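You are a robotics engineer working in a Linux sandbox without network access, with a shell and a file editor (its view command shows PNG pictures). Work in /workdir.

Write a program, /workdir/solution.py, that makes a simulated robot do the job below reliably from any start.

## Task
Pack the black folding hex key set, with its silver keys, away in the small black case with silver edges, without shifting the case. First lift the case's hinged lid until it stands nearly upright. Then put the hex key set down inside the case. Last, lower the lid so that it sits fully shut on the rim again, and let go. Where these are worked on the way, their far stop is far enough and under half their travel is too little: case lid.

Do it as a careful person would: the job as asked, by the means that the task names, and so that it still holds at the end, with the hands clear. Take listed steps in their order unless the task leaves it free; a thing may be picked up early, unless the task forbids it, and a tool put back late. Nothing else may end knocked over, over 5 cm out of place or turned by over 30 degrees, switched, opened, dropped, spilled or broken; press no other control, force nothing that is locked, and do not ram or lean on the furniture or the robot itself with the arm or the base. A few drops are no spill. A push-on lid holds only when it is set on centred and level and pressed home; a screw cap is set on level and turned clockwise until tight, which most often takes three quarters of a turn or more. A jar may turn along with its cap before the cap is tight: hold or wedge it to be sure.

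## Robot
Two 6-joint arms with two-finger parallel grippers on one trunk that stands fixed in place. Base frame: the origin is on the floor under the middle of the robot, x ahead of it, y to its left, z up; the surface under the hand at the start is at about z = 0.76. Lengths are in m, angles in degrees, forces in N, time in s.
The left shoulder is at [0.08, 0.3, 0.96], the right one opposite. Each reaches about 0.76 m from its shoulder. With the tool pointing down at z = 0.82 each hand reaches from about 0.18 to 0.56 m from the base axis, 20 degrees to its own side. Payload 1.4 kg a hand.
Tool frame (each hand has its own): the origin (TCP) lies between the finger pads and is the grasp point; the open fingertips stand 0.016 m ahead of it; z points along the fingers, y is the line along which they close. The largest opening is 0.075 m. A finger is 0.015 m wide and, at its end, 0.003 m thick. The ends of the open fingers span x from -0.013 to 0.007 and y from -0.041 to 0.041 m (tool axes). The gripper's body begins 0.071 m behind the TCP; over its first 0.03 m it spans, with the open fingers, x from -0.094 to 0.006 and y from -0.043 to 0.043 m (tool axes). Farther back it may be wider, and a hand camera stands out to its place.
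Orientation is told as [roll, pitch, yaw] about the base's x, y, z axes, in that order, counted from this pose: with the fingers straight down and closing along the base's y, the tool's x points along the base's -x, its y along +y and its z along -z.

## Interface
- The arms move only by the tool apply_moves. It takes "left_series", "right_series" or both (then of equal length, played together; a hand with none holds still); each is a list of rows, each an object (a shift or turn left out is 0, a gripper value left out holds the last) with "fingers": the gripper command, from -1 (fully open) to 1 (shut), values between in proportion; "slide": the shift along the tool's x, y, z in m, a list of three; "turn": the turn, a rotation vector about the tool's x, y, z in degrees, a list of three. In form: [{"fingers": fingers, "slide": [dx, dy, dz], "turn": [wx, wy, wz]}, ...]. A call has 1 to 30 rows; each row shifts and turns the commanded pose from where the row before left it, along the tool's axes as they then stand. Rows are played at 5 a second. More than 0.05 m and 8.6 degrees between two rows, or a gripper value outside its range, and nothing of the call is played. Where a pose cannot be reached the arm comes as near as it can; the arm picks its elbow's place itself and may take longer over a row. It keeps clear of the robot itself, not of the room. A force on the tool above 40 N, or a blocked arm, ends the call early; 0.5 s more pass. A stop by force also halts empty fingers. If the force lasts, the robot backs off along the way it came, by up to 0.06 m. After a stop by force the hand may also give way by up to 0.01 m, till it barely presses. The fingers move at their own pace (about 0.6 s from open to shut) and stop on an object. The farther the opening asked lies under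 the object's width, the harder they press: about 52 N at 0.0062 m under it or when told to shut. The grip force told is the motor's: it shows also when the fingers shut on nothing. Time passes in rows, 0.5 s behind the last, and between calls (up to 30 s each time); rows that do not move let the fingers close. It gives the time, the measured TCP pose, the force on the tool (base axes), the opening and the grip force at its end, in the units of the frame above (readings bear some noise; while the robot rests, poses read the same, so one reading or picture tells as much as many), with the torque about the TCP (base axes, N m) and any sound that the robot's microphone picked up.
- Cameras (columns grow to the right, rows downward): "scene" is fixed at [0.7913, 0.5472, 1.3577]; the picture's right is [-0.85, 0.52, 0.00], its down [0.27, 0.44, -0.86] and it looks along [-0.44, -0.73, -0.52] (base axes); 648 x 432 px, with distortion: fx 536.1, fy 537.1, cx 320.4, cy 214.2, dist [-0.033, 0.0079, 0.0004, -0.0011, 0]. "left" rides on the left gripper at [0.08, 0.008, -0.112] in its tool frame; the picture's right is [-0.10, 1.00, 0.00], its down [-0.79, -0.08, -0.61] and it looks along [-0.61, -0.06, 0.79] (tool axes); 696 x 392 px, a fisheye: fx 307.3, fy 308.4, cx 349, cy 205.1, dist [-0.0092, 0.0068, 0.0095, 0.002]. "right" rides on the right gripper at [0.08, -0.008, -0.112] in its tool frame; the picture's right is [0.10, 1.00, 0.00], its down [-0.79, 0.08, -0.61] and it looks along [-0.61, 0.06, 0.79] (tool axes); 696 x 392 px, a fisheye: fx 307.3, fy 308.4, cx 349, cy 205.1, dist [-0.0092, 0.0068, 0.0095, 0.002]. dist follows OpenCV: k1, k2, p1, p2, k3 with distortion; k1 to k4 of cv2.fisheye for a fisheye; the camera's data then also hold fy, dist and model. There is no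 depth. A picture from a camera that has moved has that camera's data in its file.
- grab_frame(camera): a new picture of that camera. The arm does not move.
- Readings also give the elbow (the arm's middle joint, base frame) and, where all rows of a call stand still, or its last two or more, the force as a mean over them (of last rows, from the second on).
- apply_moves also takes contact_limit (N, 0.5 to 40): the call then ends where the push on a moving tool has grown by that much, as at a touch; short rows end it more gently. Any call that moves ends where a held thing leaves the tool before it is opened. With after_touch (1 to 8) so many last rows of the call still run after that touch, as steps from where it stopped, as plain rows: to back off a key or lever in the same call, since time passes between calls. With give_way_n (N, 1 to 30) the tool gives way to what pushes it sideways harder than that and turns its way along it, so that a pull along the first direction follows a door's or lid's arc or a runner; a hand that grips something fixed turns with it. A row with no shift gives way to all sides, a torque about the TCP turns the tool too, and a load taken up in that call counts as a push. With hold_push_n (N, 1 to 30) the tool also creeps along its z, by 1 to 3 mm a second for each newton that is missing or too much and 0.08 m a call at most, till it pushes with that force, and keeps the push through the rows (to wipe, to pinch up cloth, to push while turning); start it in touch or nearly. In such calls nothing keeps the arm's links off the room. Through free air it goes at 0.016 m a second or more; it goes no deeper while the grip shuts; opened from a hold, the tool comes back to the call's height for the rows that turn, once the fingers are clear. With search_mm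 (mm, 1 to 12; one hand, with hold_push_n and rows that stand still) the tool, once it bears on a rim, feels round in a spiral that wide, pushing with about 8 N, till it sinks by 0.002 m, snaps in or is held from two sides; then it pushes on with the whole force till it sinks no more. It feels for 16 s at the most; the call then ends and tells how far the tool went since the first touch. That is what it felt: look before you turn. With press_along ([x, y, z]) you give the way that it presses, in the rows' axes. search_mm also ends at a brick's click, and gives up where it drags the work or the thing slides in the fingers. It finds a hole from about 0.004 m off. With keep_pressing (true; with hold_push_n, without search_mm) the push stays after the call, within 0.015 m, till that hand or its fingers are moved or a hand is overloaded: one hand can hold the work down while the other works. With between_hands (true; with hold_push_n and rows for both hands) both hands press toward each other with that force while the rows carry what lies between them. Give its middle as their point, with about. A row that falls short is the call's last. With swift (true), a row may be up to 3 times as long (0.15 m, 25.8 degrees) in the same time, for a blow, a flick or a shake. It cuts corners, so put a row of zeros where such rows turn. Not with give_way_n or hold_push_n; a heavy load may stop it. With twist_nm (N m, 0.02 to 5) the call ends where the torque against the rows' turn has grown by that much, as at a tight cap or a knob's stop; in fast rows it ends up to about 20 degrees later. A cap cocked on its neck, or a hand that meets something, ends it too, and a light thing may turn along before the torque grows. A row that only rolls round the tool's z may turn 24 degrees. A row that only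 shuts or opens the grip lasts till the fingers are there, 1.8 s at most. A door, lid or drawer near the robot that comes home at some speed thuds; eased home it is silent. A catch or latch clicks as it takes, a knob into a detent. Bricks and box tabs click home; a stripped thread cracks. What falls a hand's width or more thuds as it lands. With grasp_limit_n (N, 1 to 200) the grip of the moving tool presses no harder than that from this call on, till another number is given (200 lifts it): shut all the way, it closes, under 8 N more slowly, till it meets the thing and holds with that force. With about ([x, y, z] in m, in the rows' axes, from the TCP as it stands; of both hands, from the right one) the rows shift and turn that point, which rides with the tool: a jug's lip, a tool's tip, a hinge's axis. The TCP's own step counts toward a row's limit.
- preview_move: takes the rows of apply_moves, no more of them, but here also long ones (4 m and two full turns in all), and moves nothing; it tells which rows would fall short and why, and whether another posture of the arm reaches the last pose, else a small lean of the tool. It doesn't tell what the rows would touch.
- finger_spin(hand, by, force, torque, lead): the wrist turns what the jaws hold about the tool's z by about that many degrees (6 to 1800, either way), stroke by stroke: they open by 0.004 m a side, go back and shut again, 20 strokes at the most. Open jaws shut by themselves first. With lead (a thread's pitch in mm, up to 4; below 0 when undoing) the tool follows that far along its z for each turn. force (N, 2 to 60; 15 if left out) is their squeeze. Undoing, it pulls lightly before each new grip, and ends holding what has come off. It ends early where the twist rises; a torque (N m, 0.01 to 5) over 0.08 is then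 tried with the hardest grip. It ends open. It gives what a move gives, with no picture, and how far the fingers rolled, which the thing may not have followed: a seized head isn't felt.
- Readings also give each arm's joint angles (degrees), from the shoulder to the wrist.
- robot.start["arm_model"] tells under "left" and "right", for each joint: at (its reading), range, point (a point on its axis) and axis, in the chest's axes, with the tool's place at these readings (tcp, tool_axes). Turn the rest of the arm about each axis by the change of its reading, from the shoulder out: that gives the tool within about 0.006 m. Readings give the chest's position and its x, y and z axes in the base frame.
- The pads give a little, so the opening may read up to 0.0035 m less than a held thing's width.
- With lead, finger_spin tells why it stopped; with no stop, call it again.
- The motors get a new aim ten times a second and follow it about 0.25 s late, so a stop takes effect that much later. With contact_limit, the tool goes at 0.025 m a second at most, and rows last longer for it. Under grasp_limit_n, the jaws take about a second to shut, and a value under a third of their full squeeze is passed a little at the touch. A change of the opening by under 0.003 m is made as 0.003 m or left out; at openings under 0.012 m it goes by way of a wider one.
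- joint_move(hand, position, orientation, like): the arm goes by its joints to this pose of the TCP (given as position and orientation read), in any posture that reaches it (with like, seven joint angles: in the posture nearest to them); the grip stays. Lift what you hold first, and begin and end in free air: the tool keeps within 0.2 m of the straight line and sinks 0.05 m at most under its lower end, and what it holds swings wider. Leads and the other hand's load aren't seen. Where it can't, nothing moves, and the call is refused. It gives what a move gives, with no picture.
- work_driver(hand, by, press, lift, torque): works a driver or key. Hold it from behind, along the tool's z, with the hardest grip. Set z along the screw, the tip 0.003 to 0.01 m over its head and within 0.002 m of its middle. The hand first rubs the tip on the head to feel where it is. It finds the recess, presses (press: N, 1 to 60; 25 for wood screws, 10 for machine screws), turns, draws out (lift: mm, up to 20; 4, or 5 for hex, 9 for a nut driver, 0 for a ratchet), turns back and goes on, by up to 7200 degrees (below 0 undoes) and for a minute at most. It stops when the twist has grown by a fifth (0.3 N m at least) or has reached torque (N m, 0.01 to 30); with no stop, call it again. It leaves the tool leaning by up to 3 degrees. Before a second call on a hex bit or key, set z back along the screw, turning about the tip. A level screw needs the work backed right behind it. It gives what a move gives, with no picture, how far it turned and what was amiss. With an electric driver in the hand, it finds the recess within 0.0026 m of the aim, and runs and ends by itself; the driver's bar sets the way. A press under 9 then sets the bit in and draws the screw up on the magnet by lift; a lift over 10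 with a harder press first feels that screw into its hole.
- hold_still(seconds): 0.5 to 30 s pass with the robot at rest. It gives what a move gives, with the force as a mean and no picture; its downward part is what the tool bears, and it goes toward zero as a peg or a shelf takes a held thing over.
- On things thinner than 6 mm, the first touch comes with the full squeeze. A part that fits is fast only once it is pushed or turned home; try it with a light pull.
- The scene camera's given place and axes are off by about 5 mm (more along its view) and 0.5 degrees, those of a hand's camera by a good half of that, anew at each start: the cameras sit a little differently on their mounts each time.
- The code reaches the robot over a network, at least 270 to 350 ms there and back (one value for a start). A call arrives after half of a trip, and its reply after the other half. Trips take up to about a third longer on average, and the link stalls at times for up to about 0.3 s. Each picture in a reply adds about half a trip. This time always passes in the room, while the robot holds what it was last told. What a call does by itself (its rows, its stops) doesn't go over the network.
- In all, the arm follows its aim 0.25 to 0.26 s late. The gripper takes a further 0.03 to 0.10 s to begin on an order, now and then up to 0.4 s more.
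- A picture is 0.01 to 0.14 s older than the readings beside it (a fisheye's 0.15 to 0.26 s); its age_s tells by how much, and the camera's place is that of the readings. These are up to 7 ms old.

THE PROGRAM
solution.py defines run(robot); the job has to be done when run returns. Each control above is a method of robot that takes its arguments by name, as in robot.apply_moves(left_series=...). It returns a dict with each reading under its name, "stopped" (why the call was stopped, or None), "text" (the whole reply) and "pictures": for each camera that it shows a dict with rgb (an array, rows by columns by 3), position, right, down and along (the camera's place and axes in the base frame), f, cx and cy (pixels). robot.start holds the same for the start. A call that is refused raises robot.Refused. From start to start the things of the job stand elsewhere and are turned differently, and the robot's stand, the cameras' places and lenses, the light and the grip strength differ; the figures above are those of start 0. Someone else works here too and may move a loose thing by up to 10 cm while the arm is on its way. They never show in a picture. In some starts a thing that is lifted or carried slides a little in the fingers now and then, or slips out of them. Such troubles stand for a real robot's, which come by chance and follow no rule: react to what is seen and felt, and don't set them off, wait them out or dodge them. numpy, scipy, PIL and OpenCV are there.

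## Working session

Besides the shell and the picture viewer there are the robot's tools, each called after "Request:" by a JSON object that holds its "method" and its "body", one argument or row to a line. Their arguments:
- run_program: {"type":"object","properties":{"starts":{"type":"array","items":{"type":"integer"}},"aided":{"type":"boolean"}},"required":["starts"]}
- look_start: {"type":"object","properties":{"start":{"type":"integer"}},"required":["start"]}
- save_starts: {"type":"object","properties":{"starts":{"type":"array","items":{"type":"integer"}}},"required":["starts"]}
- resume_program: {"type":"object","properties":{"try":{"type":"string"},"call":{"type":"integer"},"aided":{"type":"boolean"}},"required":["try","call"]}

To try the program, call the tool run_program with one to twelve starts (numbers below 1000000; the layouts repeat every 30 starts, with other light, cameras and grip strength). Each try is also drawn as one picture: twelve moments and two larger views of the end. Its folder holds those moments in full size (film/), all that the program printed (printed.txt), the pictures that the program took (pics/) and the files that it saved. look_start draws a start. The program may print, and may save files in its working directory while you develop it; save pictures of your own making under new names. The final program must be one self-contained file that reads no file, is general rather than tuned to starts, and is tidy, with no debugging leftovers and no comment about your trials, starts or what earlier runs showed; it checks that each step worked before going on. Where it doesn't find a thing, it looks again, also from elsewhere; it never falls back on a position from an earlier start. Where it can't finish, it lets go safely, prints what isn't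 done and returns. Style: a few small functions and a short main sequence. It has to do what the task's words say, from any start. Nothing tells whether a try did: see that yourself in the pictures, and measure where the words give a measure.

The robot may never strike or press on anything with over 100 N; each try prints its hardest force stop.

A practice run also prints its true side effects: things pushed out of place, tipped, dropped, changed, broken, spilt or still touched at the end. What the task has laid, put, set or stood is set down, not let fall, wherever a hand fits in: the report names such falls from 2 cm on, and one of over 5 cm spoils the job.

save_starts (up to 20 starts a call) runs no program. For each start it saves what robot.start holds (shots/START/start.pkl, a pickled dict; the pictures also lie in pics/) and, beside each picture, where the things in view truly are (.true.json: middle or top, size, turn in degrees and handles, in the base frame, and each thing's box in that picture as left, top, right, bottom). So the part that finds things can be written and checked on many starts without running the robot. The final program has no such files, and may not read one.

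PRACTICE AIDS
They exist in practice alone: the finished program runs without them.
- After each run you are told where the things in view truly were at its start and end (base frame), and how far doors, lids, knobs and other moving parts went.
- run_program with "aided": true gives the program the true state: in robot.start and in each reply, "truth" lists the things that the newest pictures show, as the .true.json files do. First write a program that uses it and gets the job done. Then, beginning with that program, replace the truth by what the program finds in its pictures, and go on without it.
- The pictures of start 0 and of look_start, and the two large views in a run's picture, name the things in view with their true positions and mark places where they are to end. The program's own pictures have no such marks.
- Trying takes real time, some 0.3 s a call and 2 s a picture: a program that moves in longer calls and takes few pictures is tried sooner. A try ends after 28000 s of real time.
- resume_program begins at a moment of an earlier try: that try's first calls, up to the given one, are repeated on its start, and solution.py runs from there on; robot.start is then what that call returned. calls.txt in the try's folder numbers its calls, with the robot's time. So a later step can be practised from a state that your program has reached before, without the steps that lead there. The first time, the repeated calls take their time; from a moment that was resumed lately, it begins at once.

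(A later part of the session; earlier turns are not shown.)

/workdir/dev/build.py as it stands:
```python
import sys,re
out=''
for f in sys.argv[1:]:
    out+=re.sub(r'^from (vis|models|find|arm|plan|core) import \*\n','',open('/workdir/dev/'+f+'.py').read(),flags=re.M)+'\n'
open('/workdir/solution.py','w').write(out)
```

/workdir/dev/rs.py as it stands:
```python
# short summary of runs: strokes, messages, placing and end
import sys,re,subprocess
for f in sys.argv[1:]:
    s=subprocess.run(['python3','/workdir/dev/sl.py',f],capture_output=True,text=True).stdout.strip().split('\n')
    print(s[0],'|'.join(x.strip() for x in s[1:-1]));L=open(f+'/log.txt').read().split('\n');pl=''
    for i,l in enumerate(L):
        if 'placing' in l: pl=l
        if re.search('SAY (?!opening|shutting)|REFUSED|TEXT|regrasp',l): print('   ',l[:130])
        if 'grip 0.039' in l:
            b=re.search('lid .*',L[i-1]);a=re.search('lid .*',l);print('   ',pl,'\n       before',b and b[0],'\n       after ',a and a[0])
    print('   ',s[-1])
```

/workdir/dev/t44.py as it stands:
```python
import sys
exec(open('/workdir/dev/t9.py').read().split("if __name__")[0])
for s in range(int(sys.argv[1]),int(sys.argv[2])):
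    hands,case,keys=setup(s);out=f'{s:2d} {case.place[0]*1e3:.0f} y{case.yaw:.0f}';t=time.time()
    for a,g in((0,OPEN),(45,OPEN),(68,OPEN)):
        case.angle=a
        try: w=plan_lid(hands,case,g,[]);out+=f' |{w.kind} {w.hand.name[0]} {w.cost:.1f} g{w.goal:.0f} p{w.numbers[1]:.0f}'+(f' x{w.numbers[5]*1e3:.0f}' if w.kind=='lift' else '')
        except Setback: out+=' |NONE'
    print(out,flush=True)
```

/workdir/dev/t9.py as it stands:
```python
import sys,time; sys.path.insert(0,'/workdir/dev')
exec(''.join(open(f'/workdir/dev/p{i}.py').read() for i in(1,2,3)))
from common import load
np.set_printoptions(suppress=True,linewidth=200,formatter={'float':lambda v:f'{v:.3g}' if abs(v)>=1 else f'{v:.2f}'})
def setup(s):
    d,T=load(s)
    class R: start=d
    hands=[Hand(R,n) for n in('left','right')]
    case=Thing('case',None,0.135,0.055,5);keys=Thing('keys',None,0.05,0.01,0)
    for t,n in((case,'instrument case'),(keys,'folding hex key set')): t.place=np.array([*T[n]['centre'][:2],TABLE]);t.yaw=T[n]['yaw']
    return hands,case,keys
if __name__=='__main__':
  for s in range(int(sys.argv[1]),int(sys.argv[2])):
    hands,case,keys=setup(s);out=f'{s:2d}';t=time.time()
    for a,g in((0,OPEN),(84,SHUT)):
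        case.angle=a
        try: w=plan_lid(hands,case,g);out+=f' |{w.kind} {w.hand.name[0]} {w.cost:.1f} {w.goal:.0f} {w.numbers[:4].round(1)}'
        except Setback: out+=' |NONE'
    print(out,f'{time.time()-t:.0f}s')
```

```bash
cd /workdir/dev; export OMP_NUM_THREADS=1 OPENBLAS_NUM_THREADS=1; (timeout 550 python3 t44.py 0 15 > /tmp/a.txt 2>&1 & timeout 550 python3 t44.py 15 30 > /tmp/b.txt 2>&1; wait); cat /tmp/a.txt /tmp/b.txt; cd ..; python3 dev/build.py p1 p2 p3 p4 d1; wc -l solution.py
```

```text
 0 579 y-135 |pinch l 1.5 g47 p60 |lift l 0.0 g86 p6 x-0 |lift l 0.0 g86 p6 x0
 1 375 y135 |pinch r 1.5 g47 p-23 |lift l 0.1 g86 p-3 x-5 |lift l 0.1 g86 p0 x2
 2 641 y47 |draw r 2.4 g86 p-62 |lift r 0.6 g86 p-5 x-36 |lift r 0.3 g86 p-6 x-2
 3 565 y-90 |pinch r 1.6 g47 p60 |lift l 0.0 g86 p1 x3 |lift r 0.0 g86 p26 x-0
 4 608 y-127 |pinch l 1.5 g47 p60 |lift l 0.0 g86 p6 x-0 |lift l 0.0 g86 p17 x0
 5 366 y32 |pinch r 1.5 g47 p-21 |lift r 0.5 g86 p14 x-12 |lift r 0.1 g86 p28 x-0
 6 503 y-139 |pinch l 1.5 g47 p60 |lift l 0.0 g86 p1 x0 |lift l 0.0 g86 p5 x-0
 7 672 y-54 |pinch r 1.5 g47 p60 |lift r 0.0 g86 p7 x-1 |lift r 0.0 g86 p8 x0
 8 728 y93 |draw l 5.6 g86 p-84 |draw l 3.2 g86 p-80 |draw r 3.0 g86 p-80
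 9 611 y67 |draw r 1.7 g86 p-42 |draw l 3.1 g86 p-80 |lift r 2.1 g86 p12 x-22
10 606 y71 |draw r 1.7 g86 p-43 |draw l 3.1 g86 p-74 |lift r 2.5 g86 p12 x-40
11 708 y-146 |pinch l 2.0 g47 p65 |lift l 0.0 g86 p-4 x1 |lift l 0.0 g86 p10 x-0
12 392 y-135 |pinch l 1.5 g47 p60 |lift l 0.0 g86 p11 x-2 |lift l 0.0 g86 p25 x0
13 589 y-30 |pinch r 1.6 g47 p60 |lift r 0.0 g86 p3 x-0 |lift r 0.0 g86 p14 x0
14 649 y-71 |pinch r 1.5 g47 p60 |lift r 0.0 g86 p5 x0 |lift r 0.0 g86 p8 x-0
15 678 y177 |hook l 3.4 g47 p13 |lift l 0.1 g86 p-5 x-0 |lift l 0.1 g86 p-4 x3
16 442 y-71 |pinch r 1.6 g47 p47 |lift l 0.2 g86 p9 x-7 |lift r 0.0 g86 p32 x0
17 706 y-102 |pinch l 1.5 g47 p60 |lift l 0.0 g86 p2 x-0 |lift l 0.0 g86 p25 x-0
18 532 y72 |draw l 1.7 g86 p-46 |lift r 1.1 g86 p-3 x-13 |lift r 0.7 g86 p12 x1
19 601 y28 |draw l 2.0 g86 p-60 |lift r 0.2 g86 p-1 x11 |lift r 0.1 g86 p-5 x-0
20 682 y62 |draw l 2.0 g86 p-59 |draw l 3.0 g86 p-73 |lift r 1.9 g86 p3 x-45
21 466 y-142 |pinch l 1.5 g47 p60 |lift l 0.0 g86 p8 x-0 |lift l 0.0 g86 p2 x-0
22 431 y-149 |pinch l 1.5 g47 p60 |lift l 0.0 g86 p9 x-0 |lift l 0.0 g86 p26 x-0
23 730 y60 |draw l 3.1 g86 p-72 |draw l 3.0 g86 p-72 |lift r 2.6 g86 p1 x-45
24 636 y175 |hook l 3.4 g47 p12 |lift l 0.1 g86 p-5 x3 |lift l 0.0 g86 p-2 x5
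25 650 y89 |draw r 2.3 g86 p-63 |draw r 3.1 g86 p-72 |draw r 3.1 g86 p-81
26 512 y162 |draw r 1.7 g86 p-44 |lift l 0.1 g86 p-3 x-3 |lift l 0.0 g86 p-2 x1
27 605 y136 |draw r 1.8 g86 p-55 |lift l 0.3 g86 p-5 x16 |lift l 0.2 g86 p-1 x11
28 677 y39 |draw l 2.3 g86 p-63 |lift r 0.5 g86 p-5 x-30 |lift r 0.3 g86 p-5 x-15
29 370 y53 |pinch r 1.5 g47 p-22 |lift r 1.0 g86 p14 x9 |lift r 0.4 g86 p22 x8
1229 solution.py
```

Request:
{"method": "run_program", "body": {
  "starts": [68,85,80,83,77,63,71,69,86,75],
  "aided": true
}}

```text
start 68: the program ran to its end; ended at 325 s after 171 calls; force stops 0; side effects: none; picture: runs/026_start68/film.png
truly, at the start (base frame, m): case lid middle [0.728, 0.059, 0.861], turned to -0.0 degrees (shut 0.0, open 88.0); folding hex key set middle [0.554, -0.016, 0.77], turned 95.0 degrees; instrument case middle [0.728, 0.059, 0.805], turned 93.0 degrees; cycle key middle [0.482, -0.392, 0.82], slid to -0.0 (shut 0.0, open 0.003); close key middle [0.506, -0.368, 0.82], slid to -0.0 (shut 0.0, open 0.003); mode switch middle [0.455, -0.421, 0.823], slid to 0.0 (shut 0.0, open 0.016); open key middle [0.529, -0.345, 0.82], slid to -0.0 (shut 0.0, open 0.003); printed wedge middle [0.312, -0.24, 0.764], turned -135.0 degrees; claw driver middle [0.502, -0.403, 0.788], turned -135.0 degrees; driver power switch middle [0.485, -0.451, 0.823], slid to 0.0 (shut 0.0, open 0.016); steel base plate middle [0.354, -0.527, 0.766], turned -135.0 degrees; wooden test cylinder middle [0.654, -0.449, 0.815], turned -135.0 degrees; thin hex key middle [0.549, -0.005, 0.782], turned to 13.0 degrees (shut 0.0, open 180.0); thick hex key middle [0.555, -0.008, 0.781], turned to 9.0 degrees (shut 0.0, open 180.0); thinnest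 hex key middle [0.544, -0.002, 0.782], turned to 17.0 degrees (shut 0.0, open 180.0); thickest hex key middle [0.561, -0.011, 0.779], turned to 3.8 degrees (shut 0.0, open 180.0)
truly, at the end (base frame, m): case lid middle [0.722, 0.061, 0.861], turned to -0.0 degrees (shut 0.0, open 88.0); instrument case middle [0.722, 0.061, 0.805], turned 91.0 degrees; printed wedge middle [0.312, -0.24, 0.764], turned -135.0 degrees; mode switch middle [0.455, -0.421, 0.823], slid to 0.0 (shut 0.0, open 0.016); cycle key middle [0.482, -0.392, 0.82], slid to -0.0 (shut 0.0, open 0.003); close key middle [0.506, -0.368, 0.82], slid to -0.0 (shut 0.0, open 0.003); driver power switch middle [0.485, -0.451, 0.823], slid to 0.0 (shut 0.0, open 0.016); open key middle [0.529, -0.345, 0.82], slid to -0.0 (shut 0.0, open 0.003); claw driver middle [0.502, -0.403, 0.788], turned -135.0 degrees; steel base plate middle [0.354, -0.527, 0.766], turned -135.0 degrees
truly, parts that move: case lid turns from 0 (shut) to 88 (open) degrees: -0 at the start, -0 to 81.8 on the way, -0 at the end; cycle key slides from 0 (shut) to 3 (open) mm: -0 at the start, -0 to -0 on the way, -0 at the end; close key slides from 0 (shut) to 3 (open) mm: -0 at the start, -0 to -0 on the way, -0 at the end; mode switch slides from 0 (shut) to 16 (open) mm: 0 at the start, 0 to 0 on the way, 0 at the end; open key slides from 0 (shut) to 3 (open) mm: -0 at the start, -0 to -0 on the way, -0 at the end; driver power switch slides from 0 (shut) to 16 (open) mm: 0 at the start, 0 to 0 on the way, 0 at the end; thin hex key turns from 0 (shut) to 180 (open) degrees: 13 at the start, 12.6 to 13 on the way, 12.6 at the end; thick hex key turns from 0 (shut) to 180 (open) degrees: 9 at the start, 7.3 to 9 on the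 way, 7.3 at the end

start 85: the program ran to its end; ended at 382 s after 174 calls; force stops 0; side effects: none; picture: runs/026_start85/film.png
truly, at the start (base frame, m): case lid middle [0.65, 0.025, 0.861], turned to -0.0 degrees (shut 0.0, open 88.0); folding hex key set middle [0.503, -0.042, 0.77], turned -147.0 degrees; instrument case middle [0.65, 0.025, 0.805], turned 89.0 degrees; mode switch middle [0.526, -0.351, 0.823], slid to 0.0 (shut 0.0, open 0.016); cycle key middle [0.553, -0.321, 0.82], slid to -0.0 (shut 0.0, open 0.003); printed wedge middle [0.383, -0.169, 0.764], turned -135.0 degrees; driver power switch middle [0.556, -0.38, 0.823], slid to 0.0 (shut 0.0, open 0.016); close key middle [0.576, -0.298, 0.82], slid to -0.0 (shut 0.0, open 0.003); steel base plate middle [0.425, -0.456, 0.766], turned -135.0 degrees; claw driver middle [0.573, -0.332, 0.788], turned -135.0 degrees; open key middle [0.6, -0.274, 0.82], slid to -0.0 (shut 0.0, open 0.003); thinnest hex key middle [0.495, -0.057, 0.782], turned to 17.0 degrees (shut 0.0, open 180.0); thin hex key middle [0.496, -0.052, 0.782], turned to 13.0 degrees (shut 0.0, open 180.0); thick hex key middle [0.496, -0.045, 0.781], turned to 9.0 degrees (shut 0.0, open 180.0); thickest hex key middle [0.496, -0.038, 0.779], turned to 3.8 degrees (shut 0.0, open 180.0); wooden test cylinder middle [0.725, -0.378, 0.815], turned -135.0 degrees
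truly, at the end (base frame, m): case lid middle [0.662, 0.026, 0.861], turned to -0.0 degrees (shut 0.0, open 88.0); folding hex key set middle [0.503, -0.042, 0.77], turned -147.0 degrees; instrument case middle [0.662, 0.026, 0.805], turned 81.0 degrees; mode switch middle [0.526, -0.351, 0.823], slid to 0.0 (shut 0.0, open 0.016); printed wedge middle [0.383, -0.169, 0.764], turned -135.0 degrees; cycle key middle [0.553, -0.321, 0.82], slid to -0.0 (shut 0.0, open 0.003); steel base plate middle [0.425, -0.456, 0.766], turned -135.0 degrees; driver power switch middle [0.556, -0.38, 0.823], slid to 0.0 (shut 0.0, open 0.016); close key middle [0.576, -0.298, 0.82], slid to -0.0 (shut 0.0, open 0.003); claw driver middle [0.573, -0.332, 0.788], turned -135.0 degrees; open key middle [0.6, -0.274, 0.82], slid to -0.0 (shut 0.0, open 0.003); thinnest hex key middle [0.495, -0.057, 0.782], turned to 17.0 degrees (shut 0.0, open 180.0); thin hex key middle [0.496, -0.052, 0.782], turned to 13.0 degrees (shut 0.0, open 180.0); thick hex key middle [0.496, -0.045, 0.781], turned to 9.0 degrees (shut 0.0, open 180.0); thickest hex key middle [0.496, -0.038, 0.779], turned to 3.8 degrees (shut 0.0, open 180.0); plain carton middle [0.484, -0.694, 1.02], turned -107.0 degrees
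truly, parts that move: case lid turns from 0 (shut) to 88 (open) degrees: -0 at the start, -0 to -0 on the way, -0 at the end; mode switch slides from 0 (shut) to 16 (open) mm: 0 at the start, 0 to 0 on the way, 0 at the end; cycle key slides from 0 (shut) to 3 (open) mm: -0 at the start, -0 to -0 on the way, -0 at the end; driver power switch slides from 0 (shut) to 16 (open) mm: 0 at the start, 0 to 0 on the way, 0 at the end; close key slides from 0 (shut) to 3 (open) mm: -0 at the start, -0 to -0 on the way, -0 at the end; open key slides from 0 (shut) to 3 (open) mm: -0 at the start, -0 to -0 on the way, -0 at the end; thinnest hex key turns from 0 (shut) to 180 (open) degrees: 17 at the start, 17 to 17 on the way, 17 at the end; thin hex key turns from 0 (shut) to 180 (open) degrees: 13 at the start, 13 to 13 on the way, 13 at the end
not done: opening the lid, laying the hex key set ready, putting the hex key set in, shutting the lid

start 80: the program ran to its end; ended at 327 s after 159 calls; force stops 0; side effects: none; picture: runs/026_start80/film.png
truly, at the start (base frame, m): case lid middle [0.682, 0.116, 0.861], turned to -0.0 degrees (shut 0.0, open 88.0); folding hex key set middle [0.501, 0.076, 0.77], turned 6.0 degrees; instrument case middle [0.682, 0.117, 0.805], turned 62.0 degrees; mode switch middle [0.42, -0.315, 0.823], slid to 0.0 (shut 0.0, open 0.016); cycle key middle [0.447, -0.286, 0.82], slid to -0.0 (shut 0.0, open 0.003); driver power switch middle [0.45, -0.345, 0.823], slid to 0.0 (shut 0.0, open 0.016); close key middle [0.47, -0.262, 0.82], slid to -0.0 (shut 0.0, open 0.003); claw driver middle [0.467, -0.297, 0.788], turned -135.0 degrees; open key middle [0.494, -0.239, 0.82], slid to -0.0 (shut 0.0,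 open 0.003); steel base plate middle [0.319, -0.421, 0.766], turned -135.0 degrees; wooden test cylinder middle [0.619, -0.343, 0.815], turned -135.0 degrees; printed wedge middle [0.276, -0.134, 0.764], turned -135.0 degrees; thinnest hex key middle [0.515, 0.086, 0.782], turned to 17.0 degrees (shut 0.0, open 180.0); thin hex key middle [0.512, 0.081, 0.782], turned to 13.0 degrees (shut 0.0, open 180.0); thick hex key middle [0.509, 0.076, 0.781], turned to 9.0 degrees (shut 0.0, open 180.0); thickest hex key middle [0.506, 0.069, 0.779], turned to 3.8 degrees (shut 0.0, open 180.0)
truly, at the end (base frame, m): case lid middle [0.676, 0.115, 0.861], turned to -0.0 degrees (shut 0.0, open 88.0); instrument case middle [0.676, 0.115, 0.805], turned 57.0 degrees; mode switch middle [0.42, -0.315, 0.823], slid to 0.0 (shut 0.0, open 0.016); cycle key middle [0.447, -0.286, 0.82], slid to -0.0 (shut 0.0, open 0.003); driver power switch middle [0.45, -0.345, 0.823], slid to 0.0 (shut 0.0, open 0.016); close key middle [0.47, -0.262, 0.82], slid to -0.0 (shut 0.0, open 0.003); open key middle [0.494, -0.239, 0.82], slid to -0.0 (shut 0.0, open 0.003); steel base plate middle [0.319, -0.421, 0.766], turned -135.0 degrees; claw driver middle [0.467, -0.297, 0.788], turned -135.0 degrees; printed wedge middle [0.276, -0.134, 0.764], turned -135.0 degrees; plain carton middle [0.378, -0.658, 1.02], turned -107.0 degrees; supply carton middle [0.388, -0.654, 0.894], turned -107.0 degrees; flat mailer middle [0.403, -0.576, 0.781], turned -107.0 degrees; wooden test cylinder middle [0.619, -0.343, 0.815], turned -135.0 degrees; driver mains cord middle [0.667, -0.416, 0.917]
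truly, parts that move: case lid turns from 0 (shut) to 88 (open) degrees: -0 at the start, -0 to 88 on the way, -0 at the end; mode switch slides from 0 (shut) to 16 (open) mm: 0 at the start, 0 to 0 on the way, 0 at the end; cycle key slides from 0 (shut) to 3 (open) mm: -0 at the start, -0 to -0 on the way, -0 at the end; driver power switch slides from 0 (shut) to 16 (open) mm: 0 at the start, 0 to 0 on the way, 0 at the end; close key slides from 0 (shut) to 3 (open) mm: -0 at the start, -0 to -0 on the way, -0 at the end; open key slides from 0 (shut) to 3 (open) mm: -0 at the start, -0 to -0 on the way, -0 at the end; thinnest hex key turns from 0 (shut) to 180 (open) degrees: 17 at the start, 5.6 to 17 on the way, 5.6 at the end; thin hex key turns from 0 (shut) to 180 (open) degrees: 13 at the start, 12.4 to 13 on the way, 12.4 at the end

start 83: the program ran to its end; ended at 363 s after 190 calls; force stops 0; side effects: none; picture: runs/026_start83/film.png
truly, at the start (base frame, m): case lid middle [0.73, 0.079, 0.861], turned to -0.0 degrees (shut 0.0, open 88.0); folding hex key set middle [0.653, 0.165, 0.77], turned 42.0 degrees; instrument case middle [0.73, 0.079, 0.805], turned 60.0 degrees; mode switch middle [0.455, -0.351, 0.823], slid to 0.0 (shut 0.0, open 0.016); cycle key middle [0.482, -0.321, 0.82], slid to -0.0 (shut 0.0, open 0.003); close key middle [0.506, -0.298, 0.82], slid to -0.0 (shut 0.0, open 0.003); driver power switch middle [0.485, -0.38, 0.823], slid to 0.0 (shut 0.0, open 0.016); claw driver middle [0.502, -0.332, 0.788], turned -135.0 degrees; open key middle [0.529, -0.274, 0.82], slid to -0.0 (shut 0.0, open 0.003); steel base plate middle [0.354, -0.456, 0.766], turned -135.0 degrees; printed wedge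 middle [0.312, -0.169, 0.764], turned -135.0 degrees; wooden test cylinder middle [0.654, -0.378, 0.815], turned -135.0 degrees; thinnest hex key middle [0.658, 0.181, 0.782], turned to 17.0 degrees (shut 0.0, open 180.0); thin hex key middle [0.658, 0.176, 0.782], turned to 13.0 degrees (shut 0.0, open 180.0); thick hex key middle [0.659, 0.169, 0.781], turned to 9.0 degrees (shut 0.0, open 180.0); thickest hex key middle [0.66, 0.162, 0.779], turned to 3.8 degrees (shut 0.0, open 180.0)
truly, at the end (base frame, m): case lid middle [0.725, 0.079, 0.861], turned to -0.0 degrees (shut 0.0, open 88.0); instrument case middle [0.725, 0.079, 0.805], turned 57.0 degrees; mode switch middle [0.455, -0.351, 0.823], slid to 0.0 (shut 0.0, open 0.016); cycle key middle [0.482, -0.321, 0.82], slid to -0.0 (shut 0.0, open 0.003); driver power switch middle [0.485, -0.38, 0.823], slid to 0.0 (shut 0.0, open 0.016); close key middle [0.506, -0.298, 0.82], slid to -0.0 (shut 0.0, open 0.003); printed wedge middle [0.312, -0.169, 0.764], turned -135.0 degrees; open key middle [0.529, -0.274, 0.82], slid to -0.0 (shut 0.0, open 0.003); steel base plate middle [0.354, -0.456, 0.766], turned -135.0 degrees; claw driver middle [0.502, -0.332, 0.788], turned -135.0 degrees; plain carton middle [0.413, -0.694, 1.02], turned -107.0 degrees
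truly, parts that move: case lid turns from 0 (shut) to 88 (open) degrees: -0 at the start, -0 to 88 on the way, -0 at the end; mode switch slides from 0 (shut) to 16 (open) mm: 0 at the start, 0 to 0 on the way, 0 at the end; cycle key slides from 0 (shut) to 3 (open) mm: -0 at the start, -0 to -0 on the way, -0 at the end; close key slides from 0 (shut) to 3 (open) mm: -0 at the start, -0 to -0 on the way, -0 at the end; driver power switch slides from 0 (shut) to 16 (open) mm: 0 at the start, 0 to 0 on the way, 0 at the end; open key slides from 0 (shut) to 3 (open) mm: -0 at the start, -0 to -0 on the way, -0 at the end; thinnest hex key turns from 0 (shut) to 180 (open) degrees: 17 at the start, 17 to 17.1 on the way, 17.1 at the end; thin hex key turns from 0 (shut) to 180 (open) degrees: 13 at the start, 12.9 to 13.3 on the way, 13.3 at the end

start 77: the program ran to its end; ended at 472 s after 243 calls; force stops 2, the hardest at 40 N; side effects: none; picture: runs/026_start77/film.png
truly, at the start (base frame, m): case lid middle [0.706, 0.033, 0.861], turned to -0.0 degrees (shut 0.0, open 88.0); folding hex key set middle [0.602, 0.121, 0.77], turned -87.0 degrees; instrument case middle [0.706, 0.033, 0.805], turned -102.0 degrees; cycle key middle [0.518, -0.356, 0.82], slid to -0.0 (shut 0.0, open 0.003); close key middle [0.541, -0.333, 0.82], slid to -0.0 (shut 0.0, open 0.003); printed wedge middle [0.347, -0.204, 0.764], turned -135.0 degrees; open key middle [0.564, -0.31, 0.82], slid to -0.0 (shut 0.0, open 0.003); driver power switch middle [0.52, -0.416, 0.823], slid to 0.0 (shut 0.0, open 0.016); claw driver middle [0.537, -0.368, 0.788], turned -135.0 degrees; steel base plate middle [0.39, -0.491, 0.766], turned -135.0 degrees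; thickest hex key middle [0.595, 0.117, 0.779], turned to 3.8 degrees (shut 0.0, open 180.0); thick hex key middle [0.601, 0.113, 0.781], turned to 9.0 degrees (shut 0.0, open 180.0); thin hex key middle [0.607, 0.11, 0.782], turned to 13.0 degrees (shut 0.0, open 180.0); thinnest hex key middle [0.611, 0.107, 0.782], turned to 17.0 degrees (shut 0.0, open 180.0); wooden test cylinder middle [0.689, -0.414, 0.815], turned -135.0 degrees; flat mailer middle [0.474, -0.647, 0.781], turned -107.0 degrees
truly, at the end (base frame, m): case lid middle [0.707, 0.034, 0.861], turned to -0.0 degrees (shut 0.0, open 88.0); instrument case middle [0.708, 0.034, 0.805], turned -103.0 degrees; printed wedge middle [0.347, -0.204, 0.764], turned -135.0 degrees; mode switch middle [0.491, -0.386, 0.823], slid to 0.0 (shut 0.0, open 0.016); cycle key middle [0.518, -0.356, 0.82], slid to -0.0 (shut 0.0, open 0.003); close key middle [0.541, -0.333, 0.82], slid to -0.0 (shut 0.0, open 0.003); driver power switch middle [0.52, -0.416, 0.823], slid to 0.0 (shut 0.0, open 0.016); open key middle [0.564, -0.31, 0.82], slid to -0.0 (shut 0.0, open 0.003); steel base plate middle [0.39, -0.491, 0.766], turned -135.0 degrees; claw driver middle [0.537, -0.368, 0.788], turned -135.0 degrees
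truly, parts that move: case lid turns from 0 (shut) to 88 (open) degrees: -0 at the start, -0 to 88 on the way, -0 at the end; cycle key slides from 0 (shut) to 3 (open) mm: -0 at the start, -0 to -0 on the way, -0 at the end; close key slides from 0 (shut) to 3 (open) mm: -0 at the start, -0 to -0 on the way, -0 at the end; open key slides from 0 (shut) to 3 (open) mm: -0 at the start, -0 to -0 on the way, -0 at the end; driver power switch slides from 0 (shut) to 16 (open) mm: 0 at the start, 0 to 0 on the way, 0 at the end; thickest hex key turns from 0 (shut) to 180 (open) degrees: 3.8 at the start, -0 to 3.8 on the way, 1.7 at the end; thick hex key turns from 0 (shut) to 180 (open) degrees: 9 at the start, -0 to 9 on the way, 0.3 at the end; thin hex key turns from 0 (shut) to 180 (open) degrees: 13 at the start, 4.2 to 13 on the way, 4.2 at the end

start 63: the program ran to its end; ended at 338 s after 169 calls; force stops 0; side effects: none; picture: runs/026_start63/film.png
truly, at the start (base frame, m): case lid middle [0.565, -0.101, 0.861], turned to -0.0 degrees (shut 0.0, open 88.0); folding hex key set middle [0.348, -0.106, 0.77], turned 48.0 degrees; instrument case middle [0.565, -0.101, 0.805], turned -90.0 degrees; cycle key middle [0.447, -0.356, 0.82], slid to -0.0 (shut 0.0, open 0.003); close key middle [0.47, -0.333, 0.82], slid to -0.0 (shut 0.0, open 0.003); mode switch middle [0.42, -0.386, 0.823], slid to 0.0 (shut 0.0, open 0.016); open key middle [0.494, -0.31, 0.82], slid to -0.0 (shut 0.0, open 0.003); claw driver middle [0.467, -0.368, 0.788], turned -135.0 degrees; driver power switch middle [0.45, -0.416, 0.823], slid to 0.0 (shut 0.0, open 0.016); printed wedge middle [0.276, -0.204, 0.764], turned -135.0 degrees; thickest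 hex key middle [0.356, -0.108, 0.779], turned to 3.8 degrees (shut 0.0, open 180.0); thick hex key middle [0.354, -0.101, 0.781], turned to 9.0 degrees (shut 0.0, open 180.0); thin hex key middle [0.352, -0.095, 0.782], turned to 13.0 degrees (shut 0.0, open 180.0); steel base plate middle [0.319, -0.491, 0.766], turned -135.0 degrees; thinnest hex key middle [0.351, -0.089, 0.782], turned to 17.0 degrees (shut 0.0, open 180.0); wooden test cylinder middle [0.619, -0.414, 0.815], turned -135.0 degrees
truly, at the end (base frame, m): case lid middle [0.564, -0.1, 0.861], turned to -0.0 degrees (shut 0.0, open 88.0); instrument case middle [0.564, -0.1, 0.805], turned -89.0 degrees; mode switch middle [0.42, -0.386, 0.823], slid to 0.0 (shut 0.0, open 0.016); cycle key middle [0.447, -0.356, 0.82], slid to -0.0 (shut 0.0, open 0.003); close key middle [0.47, -0.333, 0.82], slid to -0.0 (shut 0.0, open 0.003); driver power switch middle [0.45, -0.416, 0.823], slid to 0.0 (shut 0.0, open 0.016); open key middle [0.494, -0.31, 0.82], slid to -0.0 (shut 0.0, open 0.003); printed wedge middle [0.276, -0.204, 0.764], turned -135.0 degrees; claw driver middle [0.467, -0.368, 0.788], turned -135.0 degrees; steel base plate middle [0.319, -0.491, 0.766], turned -135.0 degrees; wooden test cylinder middle [0.619, -0.414, 0.815], turned -135.0 degrees; plain carton middle [0.378, -0.729, 1.02], turned -107.0 degrees
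truly, parts that move: case lid turns from 0 (shut) to 88 (open) degrees: -0 at the start, -0 to 88 on the way, -0 at the end; cycle key slides from 0 (shut) to 3 (open) mm: -0 at the start, -0 to -0 on the way, -0 at the end; close key slides from 0 (shut) to 3 (open) mm: -0 at the start, -0 to -0 on the way, -0 at the end; mode switch slides from 0 (shut) to 16 (open) mm: 0 at the start, 0 to 0 on the way, 0 at the end; open key slides from 0 (shut) to 3 (open) mm: -0 at the start, -0 to -0 on the way, -0 at the end; driver power switch slides from 0 (shut) to 16 (open) mm: 0 at the start, 0 to 0 on the way, 0 at the end; thickest hex key turns from 0 (shut) to 180 (open) degrees: 3.8 at the start, -0 to 3.8 on the way, -0 at the end; thick hex key turns from 0 (shut) to 180 (open) degrees: 9 at the start, 6.9 to 9 on the way, 6.9 at the end

start 71: the program ran to its end; ended at 513 s after 224 calls; force stops 0; side effects: none; picture: runs/026_start71/film.png
truly, at the start (base frame, m): case lid middle [0.708, 0.055, 0.861], turned to -0.0 degrees (shut 0.0, open 88.0); folding hex key set middle [0.53, 0.107, 0.77], turned -9.0 degrees; instrument case middle [0.708, 0.054, 0.805], turned -146.0 degrees; mode switch middle [0.455, -0.351, 0.823], slid to 0.0 (shut 0.0, open 0.016); cycle key middle [0.482, -0.321, 0.82], slid to -0.0 (shut 0.0, open 0.003); close key middle [0.506, -0.298, 0.82], slid to -0.0 (shut 0.0, open 0.003); driver power switch middle [0.485, -0.38, 0.823], slid to 0.0 (shut 0.0, open 0.016); claw driver middle [0.502, -0.332, 0.788], turned -135.0 degrees; open key middle [0.529, -0.274, 0.82], slid to -0.0 (shut 0.0, open 0.003); printed wedge middle [0.312, -0.169, 0.764], turned -135.0 degrees; steel base plate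 middle [0.354, -0.456, 0.766], turned -135.0 degrees; thinnest hex key middle [0.546, 0.113, 0.782], turned to 17.0 degrees (shut 0.0, open 180.0); thin hex key middle [0.541, 0.11, 0.782], turned to 13.0 degrees (shut 0.0, open 180.0); thick hex key middle [0.537, 0.105, 0.781], turned to 9.0 degrees (shut 0.0, open 180.0); thickest hex key middle [0.532, 0.099, 0.779], turned to 3.8 degrees (shut 0.0, open 180.0); wooden test cylinder middle [0.654, -0.378, 0.815], turned -135.0 degrees
truly, at the end (base frame, m): case lid middle [0.794, 0.094, 0.888], turned to 85.9 degrees (shut 0.0, open 88.0); folding hex key set middle [0.783, 0.127, 0.78], turned 29.0 degrees; instrument case middle [0.77, 0.133, 0.805], turned -148.0 degrees; mode switch middle [0.455, -0.351, 0.823], slid to 0.0 (shut 0.0, open 0.016); cycle key middle [0.482, -0.321, 0.82], slid to -0.0 (shut 0.0, open 0.003); driver power switch middle [0.485, -0.38, 0.823], slid to 0.0 (shut 0.0, open 0.016); close key middle [0.506, -0.298, 0.82], slid to -0.0 (shut 0.0, open 0.003); printed wedge middle [0.312, -0.169, 0.764], turned -135.0 degrees; open key middle [0.529, -0.274, 0.82], slid to -0.0 (shut 0.0, open 0.003); steel base plate middle [0.354, -0.456, 0.766], turned -135.0 degrees; claw driver middle [0.502, -0.332, 0.788], turned -135.0 degrees; plain carton middle [0.413, -0.694, 1.02], turned -107.0 degrees; wooden test cylinder middle [0.654, -0.378, 0.815], turned -135.0 degrees; supply carton middle [0.423, -0.689, 0.894], turned -107.0 degrees; flat mailer middle [0.439, -0.612, 0.781], turned -107.0 degrees
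truly, parts that move: case lid turns from 0 (shut) to 88 (open) degrees: -0 at the start, -0 to 86.6 on the way, 85.9 at the end; mode switch slides from 0 (shut) to 16 (open) mm: 0 at the start, 0 to 0 on the way, 0 at the end; cycle key slides from 0 (shut) to 3 (open) mm: -0 at the start, -0 to -0 on the way, -0 at the end; close key slides from 0 (shut) to 3 (open) mm: -0 at the start, -0 to -0 on the way, -0 at the end; driver power switch slides from 0 (shut) to 16 (open) mm: 0 at the start, 0 to 0 on the way, 0 at the end; open key slides from 0 (shut) to 3 (open) mm: -0 at the start, -0 to -0 on the way, -0 at the end; thinnest hex key turns from 0 (shut) to 180 (open) degrees: 17 at the start, 16.7 to 17 on the way, 16.7 at the end; thin hex key turns from 0 (shut) to 180 (open) degrees: 13 at the start, 12.6 to 13 on the way, 12.6 at the end
not done: putting the hex key set in, shutting the lid

start 69: the program ran to its end; ended at 635 s after 308 calls; force stops 0; side effects: none; picture: runs/026_start69/film.png
truly, at the start (base frame, m): case lid middle [0.611, -0.161, 0.861], turned to -0.0 degrees (shut 0.0, open 88.0); folding hex key set middle [0.663, 0.037, 0.77], turned -45.0 degrees; instrument case middle [0.611, -0.161, 0.805], turned 67.0 degrees; mode switch middle [0.491, -0.386, 0.823], slid to 0.0 (shut 0.0, open 0.016); cycle key middle [0.518, -0.356, 0.82], slid to -0.0 (shut 0.0, open 0.003); close key middle [0.541, -0.333, 0.82], slid to -0.0 (shut 0.0, open 0.003); printed wedge middle [0.347, -0.204, 0.764], turned -135.0 degrees; open key middle [0.564, -0.31, 0.82], slid to -0.0 (shut 0.0, open 0.003); driver power switch middle [0.52, -0.416, 0.823], slid to 0.0 (shut 0.0, open 0.016); claw driver middle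 [0.537, -0.368, 0.788], turned -135.0 degrees; steel base plate middle [0.39, -0.491, 0.766], turned -135.0 degrees; wooden test cylinder middle [0.689, -0.414, 0.815], turned -135.0 degrees; flat mailer middle [0.474, -0.647, 0.781], turned -107.0 degrees; socket middle [0.708, 0.1, 0.774], turned -135.0 degrees; driver mains cord middle [0.737, -0.487, 0.917]; thickest hex key middle [0.661, 0.029, 0.779], turned to 3.8 degrees (shut 0.0, open 180.0)
truly, at the end (base frame, m): case lid middle [0.565, -0.146, 0.889], turned to 78.6 degrees (shut 0.0, open 88.0); folding hex key set middle [0.592, -0.164, 0.775], turned -119.0 degrees; instrument case middle [0.603, -0.161, 0.805], turned 67.0 degrees; mode switch middle [0.491, -0.386, 0.823], slid to 0.0 (shut 0.0, open 0.016); printed wedge middle [0.347, -0.204, 0.764], turned -135.0 degrees; cycle key middle [0.518, -0.356, 0.82], slid to -0.0 (shut 0.0, open 0.003); close key middle [0.541, -0.333, 0.82], slid to -0.0 (shut 0.0, open 0.003); driver power switch middle [0.52, -0.416, 0.823], slid to 0.0 (shut 0.0, open 0.016); open key middle [0.564, -0.31, 0.82], slid to -0.0 (shut 0.0, open 0.003); steel base plate middle [0.39, -0.491, 0.766], turned -135.0 degrees; claw driver middle [0.537, -0.368, 0.788], turned -135.0 degrees; thinnest hex key middle [0.578, -0.17, 0.769], turned to 1.7 degrees (shut 0.0, open 180.0); thin hex key middle [0.583, -0.17, 0.768], turned to 2.2 degrees (shut 0.0, open 180.0)
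truly, parts that move: case lid turns from 0 (shut) to 88 (open) degrees: -0 at the start, -0 to 78.6 on the way, 78.6 at the end; mode switch slides from 0 (shut) to 16 (open) mm: 0 at the start, 0 to 0 on the way, 0 at the end; cycle key slides from 0 (shut) to 3 (open) mm: -0 at the start, -0 to -0 on the way, -0 at the end; close key slides from 0 (shut) to 3 (open) mm: -0 at the start, -0 to -0 on the way, -0 at the end; open key slides from 0 (shut) to 3 (open) mm: -0 at the start, -0 to -0 on the way, -0 at the end; driver power switch slides from 0 (shut) to 16 (open) mm: 0 at the start, 0 to 0 on the way, 0 at the end; thickest hex key turns from 0 (shut) to 180 (open) degrees: 3.8 at the start, -0 to 3.8 on the way, 0.3 at the end; thick hex key turns from 0 (shut) to 180 (open) degrees: 9 at the start, 0.8 to 9 on the way, 0.9 at the end
not done: putting the hex key set in, shutting the lid

start 86: the program ran to its end; ended at 326 s after 163 calls; force stops 0; side effects: none; picture: runs/026_start86/film.png
truly, at the start (base frame, m): case lid middle [0.512, -0.1, 0.861], turned to -0.0 degrees (shut 0.0, open 88.0); folding hex key set middle [0.364, -0.172, 0.77], turned -138.0 degrees; instrument case middle [0.512, -0.1, 0.805], turned 162.0 degrees; mode switch middle [0.455, -0.351, 0.823], slid to 0.0 (shut 0.0, open 0.016); cycle key middle [0.482, -0.321, 0.82], slid to -0.0 (shut 0.0, open 0.003); close key middle [0.506, -0.298, 0.82], slid to -0.0 (shut 0.0, open 0.003); driver power switch middle [0.485, -0.38, 0.823], slid to 0.0 (shut 0.0, open 0.016); claw driver middle [0.502, -0.332, 0.788], turned -135.0 degrees; open key middle [0.529, -0.274, 0.82], slid to -0.0 (shut 0.0, open 0.003); thinnest hex key middle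 [0.359, -0.188, 0.782], turned to 17.0 degrees (shut 0.0, open 180.0); thin hex key middle [0.359, -0.183, 0.782], turned to 13.0 degrees (shut 0.0, open 180.0); thick hex key middle [0.358, -0.176, 0.781], turned to 9.0 degrees (shut 0.0, open 180.0); thickest hex key middle [0.356, -0.169, 0.779], turned to 3.8 degrees (shut 0.0, open 180.0); steel base plate middle [0.354, -0.456, 0.766], turned -135.0 degrees; printed wedge middle [0.312, -0.169, 0.764], turned -135.0 degrees; wooden test cylinder middle [0.654, -0.378, 0.815], turned -135.0 degrees
truly, at the end (base frame, m): case lid middle [0.508, -0.102, 0.861], turned to -0.0 degrees (shut 0.0, open 88.0); folding hex key set middle [0.495, -0.105, 0.775], turned 158.0 degrees; instrument case middle [0.508, -0.102, 0.805], turned 161.0 degrees; mode switch middle [0.455, -0.351, 0.823], slid to 0.0 (shut 0.0, open 0.016); cycle key middle [0.482, -0.321, 0.82], slid to -0.0 (shut 0.0, open 0.003); driver power switch middle [0.485, -0.38, 0.823], slid to 0.0 (shut 0.0, open 0.016); close key middle [0.506, -0.298, 0.82], slid to -0.0 (shut 0.0, open 0.003); printed wedge middle [0.312, -0.169, 0.764], turned -135.0 degrees; open key middle [0.529, -0.274, 0.82], slid to -0.0 (shut 0.0, open 0.003); steel base plate middle [0.354, -0.456, 0.766], turned -135.0 degrees; claw driver middle [0.502, -0.332, 0.788], turned -135.0 degrees; thinnest hex key middle [0.478, -0.108, 0.787], turned to 16.7 degrees (shut 0.0, open 180.0); thin hex key middle [0.483, -0.105, 0.787], turned to 12.5 degrees (shut 0.0, open 180.0); thick hex key middle [0.488, -0.102, 0.785], turned to 7.2 degrees (shut 0.0, open 180.0); thickest hex key middle [0.494, -0.097, 0.782], turned to -0.0 degrees (shut 0.0, open 180.0); plain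 carton middle [0.413, -0.694, 1.02], turned -107.0 degrees
truly, parts that move: case lid turns from 0 (shut) to 88 (open) degrees: -0 at the start, -0 to 88 on the way, -0 at the end; mode switch slides from 0 (shut) to 16 (open) mm: 0 at the start, 0 to 0 on the way, 0 at the end; cycle key slides from 0 (shut) to 3 (open) mm: -0 at the start, -0 to -0 on the way, -0 at the end; close key slides from 0 (shut) to 3 (open) mm: -0 at the start, -0 to -0 on the way, -0 at the end; driver power switch slides from 0 (shut) to 16 (open) mm: 0 at the start, 0 to 0 on the way, 0 at the end; open key slides from 0 (shut) to 3 (open) mm: -0 at the start, -0 to -0 on the way, -0 at the end; thinnest hex key turns from 0 (shut) to 180 (open) degrees: 17 at the start, 16.7 to 17 on the way, 16.7 at the end; thin hex key turns from 0 (shut) to 180 (open) degrees: 13 at the start, 12.5 to 13 on the way, 12.5 at the end

start 75: the program ran to its end; ended at 396 s after 178 calls; force stops 0; side effects: none; picture: runs/026_start75/film.png
truly, at the start (base frame, m): case lid middle [0.678, 0.178, 0.861], turned to -0.0 degrees (shut 0.0, open 88.0); folding hex key set middle [0.559, 0.034, 0.77], turned 23.0 degrees; instrument case middle [0.678, 0.177, 0.805], turned 177.0 degrees; mode switch middle [0.455, -0.351, 0.823], slid to 0.0 (shut 0.0, open 0.016); cycle key middle [0.482, -0.321, 0.82], slid to -0.0 (shut 0.0, open 0.003); close key middle [0.506, -0.298, 0.82], slid to -0.0 (shut 0.0, open 0.003); driver power switch middle [0.485, -0.38, 0.823], slid to 0.0 (shut 0.0, open 0.016); claw driver middle [0.502, -0.332, 0.788], turned -135.0 degrees; open key middle [0.529, -0.274, 0.82], slid to -0.0 (shut 0.0, open 0.003); printed wedge middle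 [0.312, -0.169, 0.764], turned -135.0 degrees; steel base plate middle [0.354, -0.456, 0.766], turned -135.0 degrees; wooden test cylinder middle [0.654, -0.378, 0.815], turned -135.0 degrees; thinnest hex key middle [0.569, 0.048, 0.782], turned to 17.0 degrees (shut 0.0, open 180.0); thin hex key middle [0.567, 0.042, 0.782], turned to 13.0 degrees (shut 0.0, open 180.0); flat mailer middle [0.439, -0.612, 0.781], turned -107.0 degrees; thick hex key middle [0.566, 0.036, 0.781], turned to 9.0 degrees (shut 0.0, open 180.0)
truly, at the end (base frame, m): case lid middle [0.675, 0.129, 0.888], turned to 88.0 degrees (shut 0.0, open 88.0); instrument case middle [0.678, 0.177, 0.805], turned 176.0 degrees; mode switch middle [0.455, -0.351, 0.823], slid to 0.0 (shut 0.0, open 0.016); cycle key middle [0.482, -0.321, 0.82], slid to -0.0 (shut 0.0, open 0.003); driver power switch middle [0.485, -0.38, 0.823], slid to 0.0 (shut 0.0, open 0.016); close key middle [0.506, -0.298, 0.82], slid to -0.0 (shut 0.0, open 0.003); open key middle [0.529, -0.274, 0.82], slid to -0.0 (shut 0.0, open 0.003); steel base plate middle [0.354, -0.456, 0.766], turned -135.0 degrees; claw driver middle [0.502, -0.332, 0.788], turned -135.0 degrees; plain carton middle [0.413, -0.694, 1.02], turned -107.0 degrees
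truly, parts that move: case lid turns from 0 (shut) to 88 (open) degrees: -0 at the start, -0 to 88 on the way, 88 at the end; mode switch slides from 0 (shut) to 16 (open) mm: 0 at the start, 0 to 0 on the way, 0 at the end; cycle key slides from 0 (shut) to 3 (open) mm: -0 at the start, -0 to -0 on the way, -0 at the end; close key slides from 0 (shut) to 3 (open) mm: -0 at the start, -0 to -0 on the way, -0 at the end; driver power switch slides from 0 (shut) to 16 (open) mm: 0 at the start, 0 to 0 on the way, 0 at the end; open key slides from 0 (shut) to 3 (open) mm: -0 at the start, -0 to -0 on the way, -0 at the end; thinnest hex key turns from 0 (shut) to 180 (open) degrees: 17 at the start, 16.8 to 17 on the way, 16.8 at the end; thin hex key turns from 0 (shut) to 180 (open) degrees: 13 at the start, 12.6 to 13 on the way, 12.6 at the end
not done: putting the hex key set in, shutting the lid
```

```bash
cd /workdir; python3 dev/rs.py runs/026_start{85,71,69,75,77} | cut -c1-900
```

```text
== runs/026_start85 5 pinch l p60 s0.0 g47 -0->-0 d[ 0. -2.] y-2 z0 [the fingers missed the tab]|20 pinch l p60 s0.0 g47 -0->-0 d[ 1. -2.] y-1 z0 [the fingers missed the tab]|40 pinch r p60 s-0.3 g47 -0->-0 d[0. 0.] y0 z0 [the fingers missed the tab]|58 pinch r p60 s-0.2 g47 -0->-0 d[0. 0.] y0 z0 [the fingers missed the tab]|78 pinch l p60 s0.0 g47 -0->-0 d[ 0. -2.] y-1 z0 [the fingers missed the tab]|95 pinch r p60 s-0.2 g47 -0->-0 d[ 0. -1.] y0 z0 [the fingers missed the tab]|114 hook r p12 s-0.1 g47 -0->-0 d[ 0. -1.] y-2 z0|144 hook l p12 s-0.0 g47 -0->-0 d[ 0. -4.] y-2 z0 [opening the lid, laying the hex key set ]
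    [174] SAY not done: opening the lid, laying the hex key set ready, putting the hex key set in, shutting the lid
    [174] end lid -0 case [1.2 -12.0 0.0] y-8 hex [-92.0 146.4 10.0] y132 t0
== runs/026_start71 5 pinch l p65 s-0.3 g47 -0->-0 d[0. 0.] y-1 z0 [the held thing left the tool]|22 pinch l p67 s-0.3 g50 -0->-0 d[-94. -32.] y0 z0 [the case was not clearly seen from close]|44 hook l p12 s0.0 g47 -0->40 d[-2.  1.] y-1 z0|77 lift l p-3 s0.0 g86 40->87 d[0. 0.] y0 z0
    [84] REFUSED joint_move it found no way there; nothing moved
    [159] placing [176.6 -45.7 -29.1 11.6 -4.4] low 31 mid [11.6 -4.4 75.2] 
       before lid 87 case [-95.6 -30.8 0.0] y-2 hex [10.4 -4.1 76.0] y178 t53 
       after  lid 86 case [-95.6 -30.8 0.0] y-2 hex [-7.8 12.0 20.0] y177 t90
    [178] SAY putting the hex key set in: the hex key set was not where it had been
    [185] SAY putting the hex key set in: the hex key set was not where it had been
    [192] SAY putting the hex key set in: the hex key set was not where it had been
    [199] SAY putting the hex key set in: the hex key set was not where it had been
    [208] SAY putting the hex key set in: the hex key set was not clearly seen from close by
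    [217] SAY putting the hex key set in: the hex key set was not where it had been
    [224] SAY putting the hex key set in: the hex key set was not where it had been
    [224] SAY not done: putting the hex key set in, shutting the lid
    [224] end lid 86 case [-95.6 -30.8 0.0] y-2 hex [-7.8 12.0 20.0] y177 t90
== runs/026_start69 5 draw r p-43 s0.4 g86 -0->77 d[-4.  7.] y0 z0
    [47] regrasp 14.3 left [-34.9 -37.0 0.9 1.7 -184.2 -96.2 -102.0]
    [67] SAY laying the hex key set ready: stopped in row 9 (left hand): the held thing left the tool; the commanded pose is now the m
    [124] SAY putting the hex key set in: the set cannot be put in as it is held
    [151] SAY putting the hex key set in: stopped (left hand): the held thing left the tool; the commanded pose is now the measured on
    [176] SAY putting the hex key set in: stopped (left hand): the held thing left the tool; the commanded pose is now the measured on
    [203] REFUSED joint_move it found no way there; nothing moved
    [211] SAY putting the hex key set in: stopped (right hand): the held thing left the tool; the commanded pose is now the measured o
    [231] SAY putting the hex key set in: stopped in row 7 (right hand): the held thing left the tool; the commanded pose is now the m
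    [281] placing [174.0 50.0 -15.0 -14.7 -9.4] low 45 mid [-14.7 -9.4 89.2] 
       before lid 78 case [-4.0 7.0 0.0] y0 hex [-16.6 -7.0 87.0] y176 t43 
       after  lid 78 case [-3.1 7.4 0.0] y0 hex [-7.1 9.0 15.0] y174 t179
    [301] SAY putting the hex key set in: the hex key set was not where it had been
    [308] SAY putting the hex key set in: the hex key set was not where it had been
    [308] SAY not done: putting the hex key set in, shutting the lid
    [308] end lid 79 case [-3.1 7.4 0.0] y0 hex [-7.1 9.0 15.0] y174 t179
== runs/026_start75 5 hook l p13 s0.0 g47 -0->47 d[0. 0.] y-1 z0|33 lift l p-7 s0.1 g86 47->88 d[0. 0.] y0 z0
    [112] placing [172.0 -16.2 -7.6 6.4 0.8] low 47 mid [6.4 0.8 70.7] 
       before lid 88 case [0.0 0.0 0.0] y-1 hex [12.9 1.9 73.0] y172 t16 
       after  lid 88 case [0.0 0.0 0.0] y-1 hex [10.9 1.8 15.0] y168 t0
    [129] SAY putting the hex key set in: the hex key set was not where it had been
    [134] SAY putting the hex key set in: the hex key set was not where it had been
    [142] SAY putting the hex key set in: the hex key set was not where it had been
    [156] SAY putting the hex key set in: the hex key set was not where it had been
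    [164] SAY putting the hex key set in: the hex key set was not where it had been
    [171] SAY putting the hex key set in: the hex key set was not where it had been
    [178] SAY putting the hex key set in: the hex key set was not where it had been
    [178] SAY not done: putting the hex key set in, shutting the lid
    [178] end lid 88 case [0.0 0.0 0.0] y-1 hex [10.9 1.8 15.0] y168 t0
== runs/026_start77 5 pinch l p60 s-0.0 g47 -0->45 d[-1.  1.] y-1 z1|37 lift l p3 s0.0 g86 45->88 d[0. 0.] y0 z0|153 pinch l p75 s-0.1 g37 88->88 d[0. 0.] y0 z0 [the fingers missed the tab]|172 pinch l p75 s-0.1 g38 88->34 d[0. 0.] y-1 z0|208 push r p36 s-0.0 g-3 34->-0 d[0. 0.] y0 z0
    [79] SAY putting the hex key set in: the hex key set was not clearly seen from close by
    [92] SAY putting the hex key set in: stopped in row 2 (left hand): the force on the tool passed its limit at 40 N (the readings ar
    [93] SAY putting the hex key set in: stopped in row 6 (left hand): the force on the tool passed its limit at 40 N (the readings ar
    [143] placing [8.6 -34.9 30.4 -5.8 -1.8] low 41 mid [-5.8 -1.8 80.5] 
       before lid 88 case [-1.2 0.8 0.0] y-1 hex [-6.0 3.7 86.0] y7 t46 
       after  lid 88 case [-1.4 1.7 0.0] y0 hex [9.6 -2.0 20.0] y-18 t90
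    [243] end lid -0 case [-1.4 1.7 0.0] y-1 hex [8.7 -2.1 20.0] y-17 t90
```

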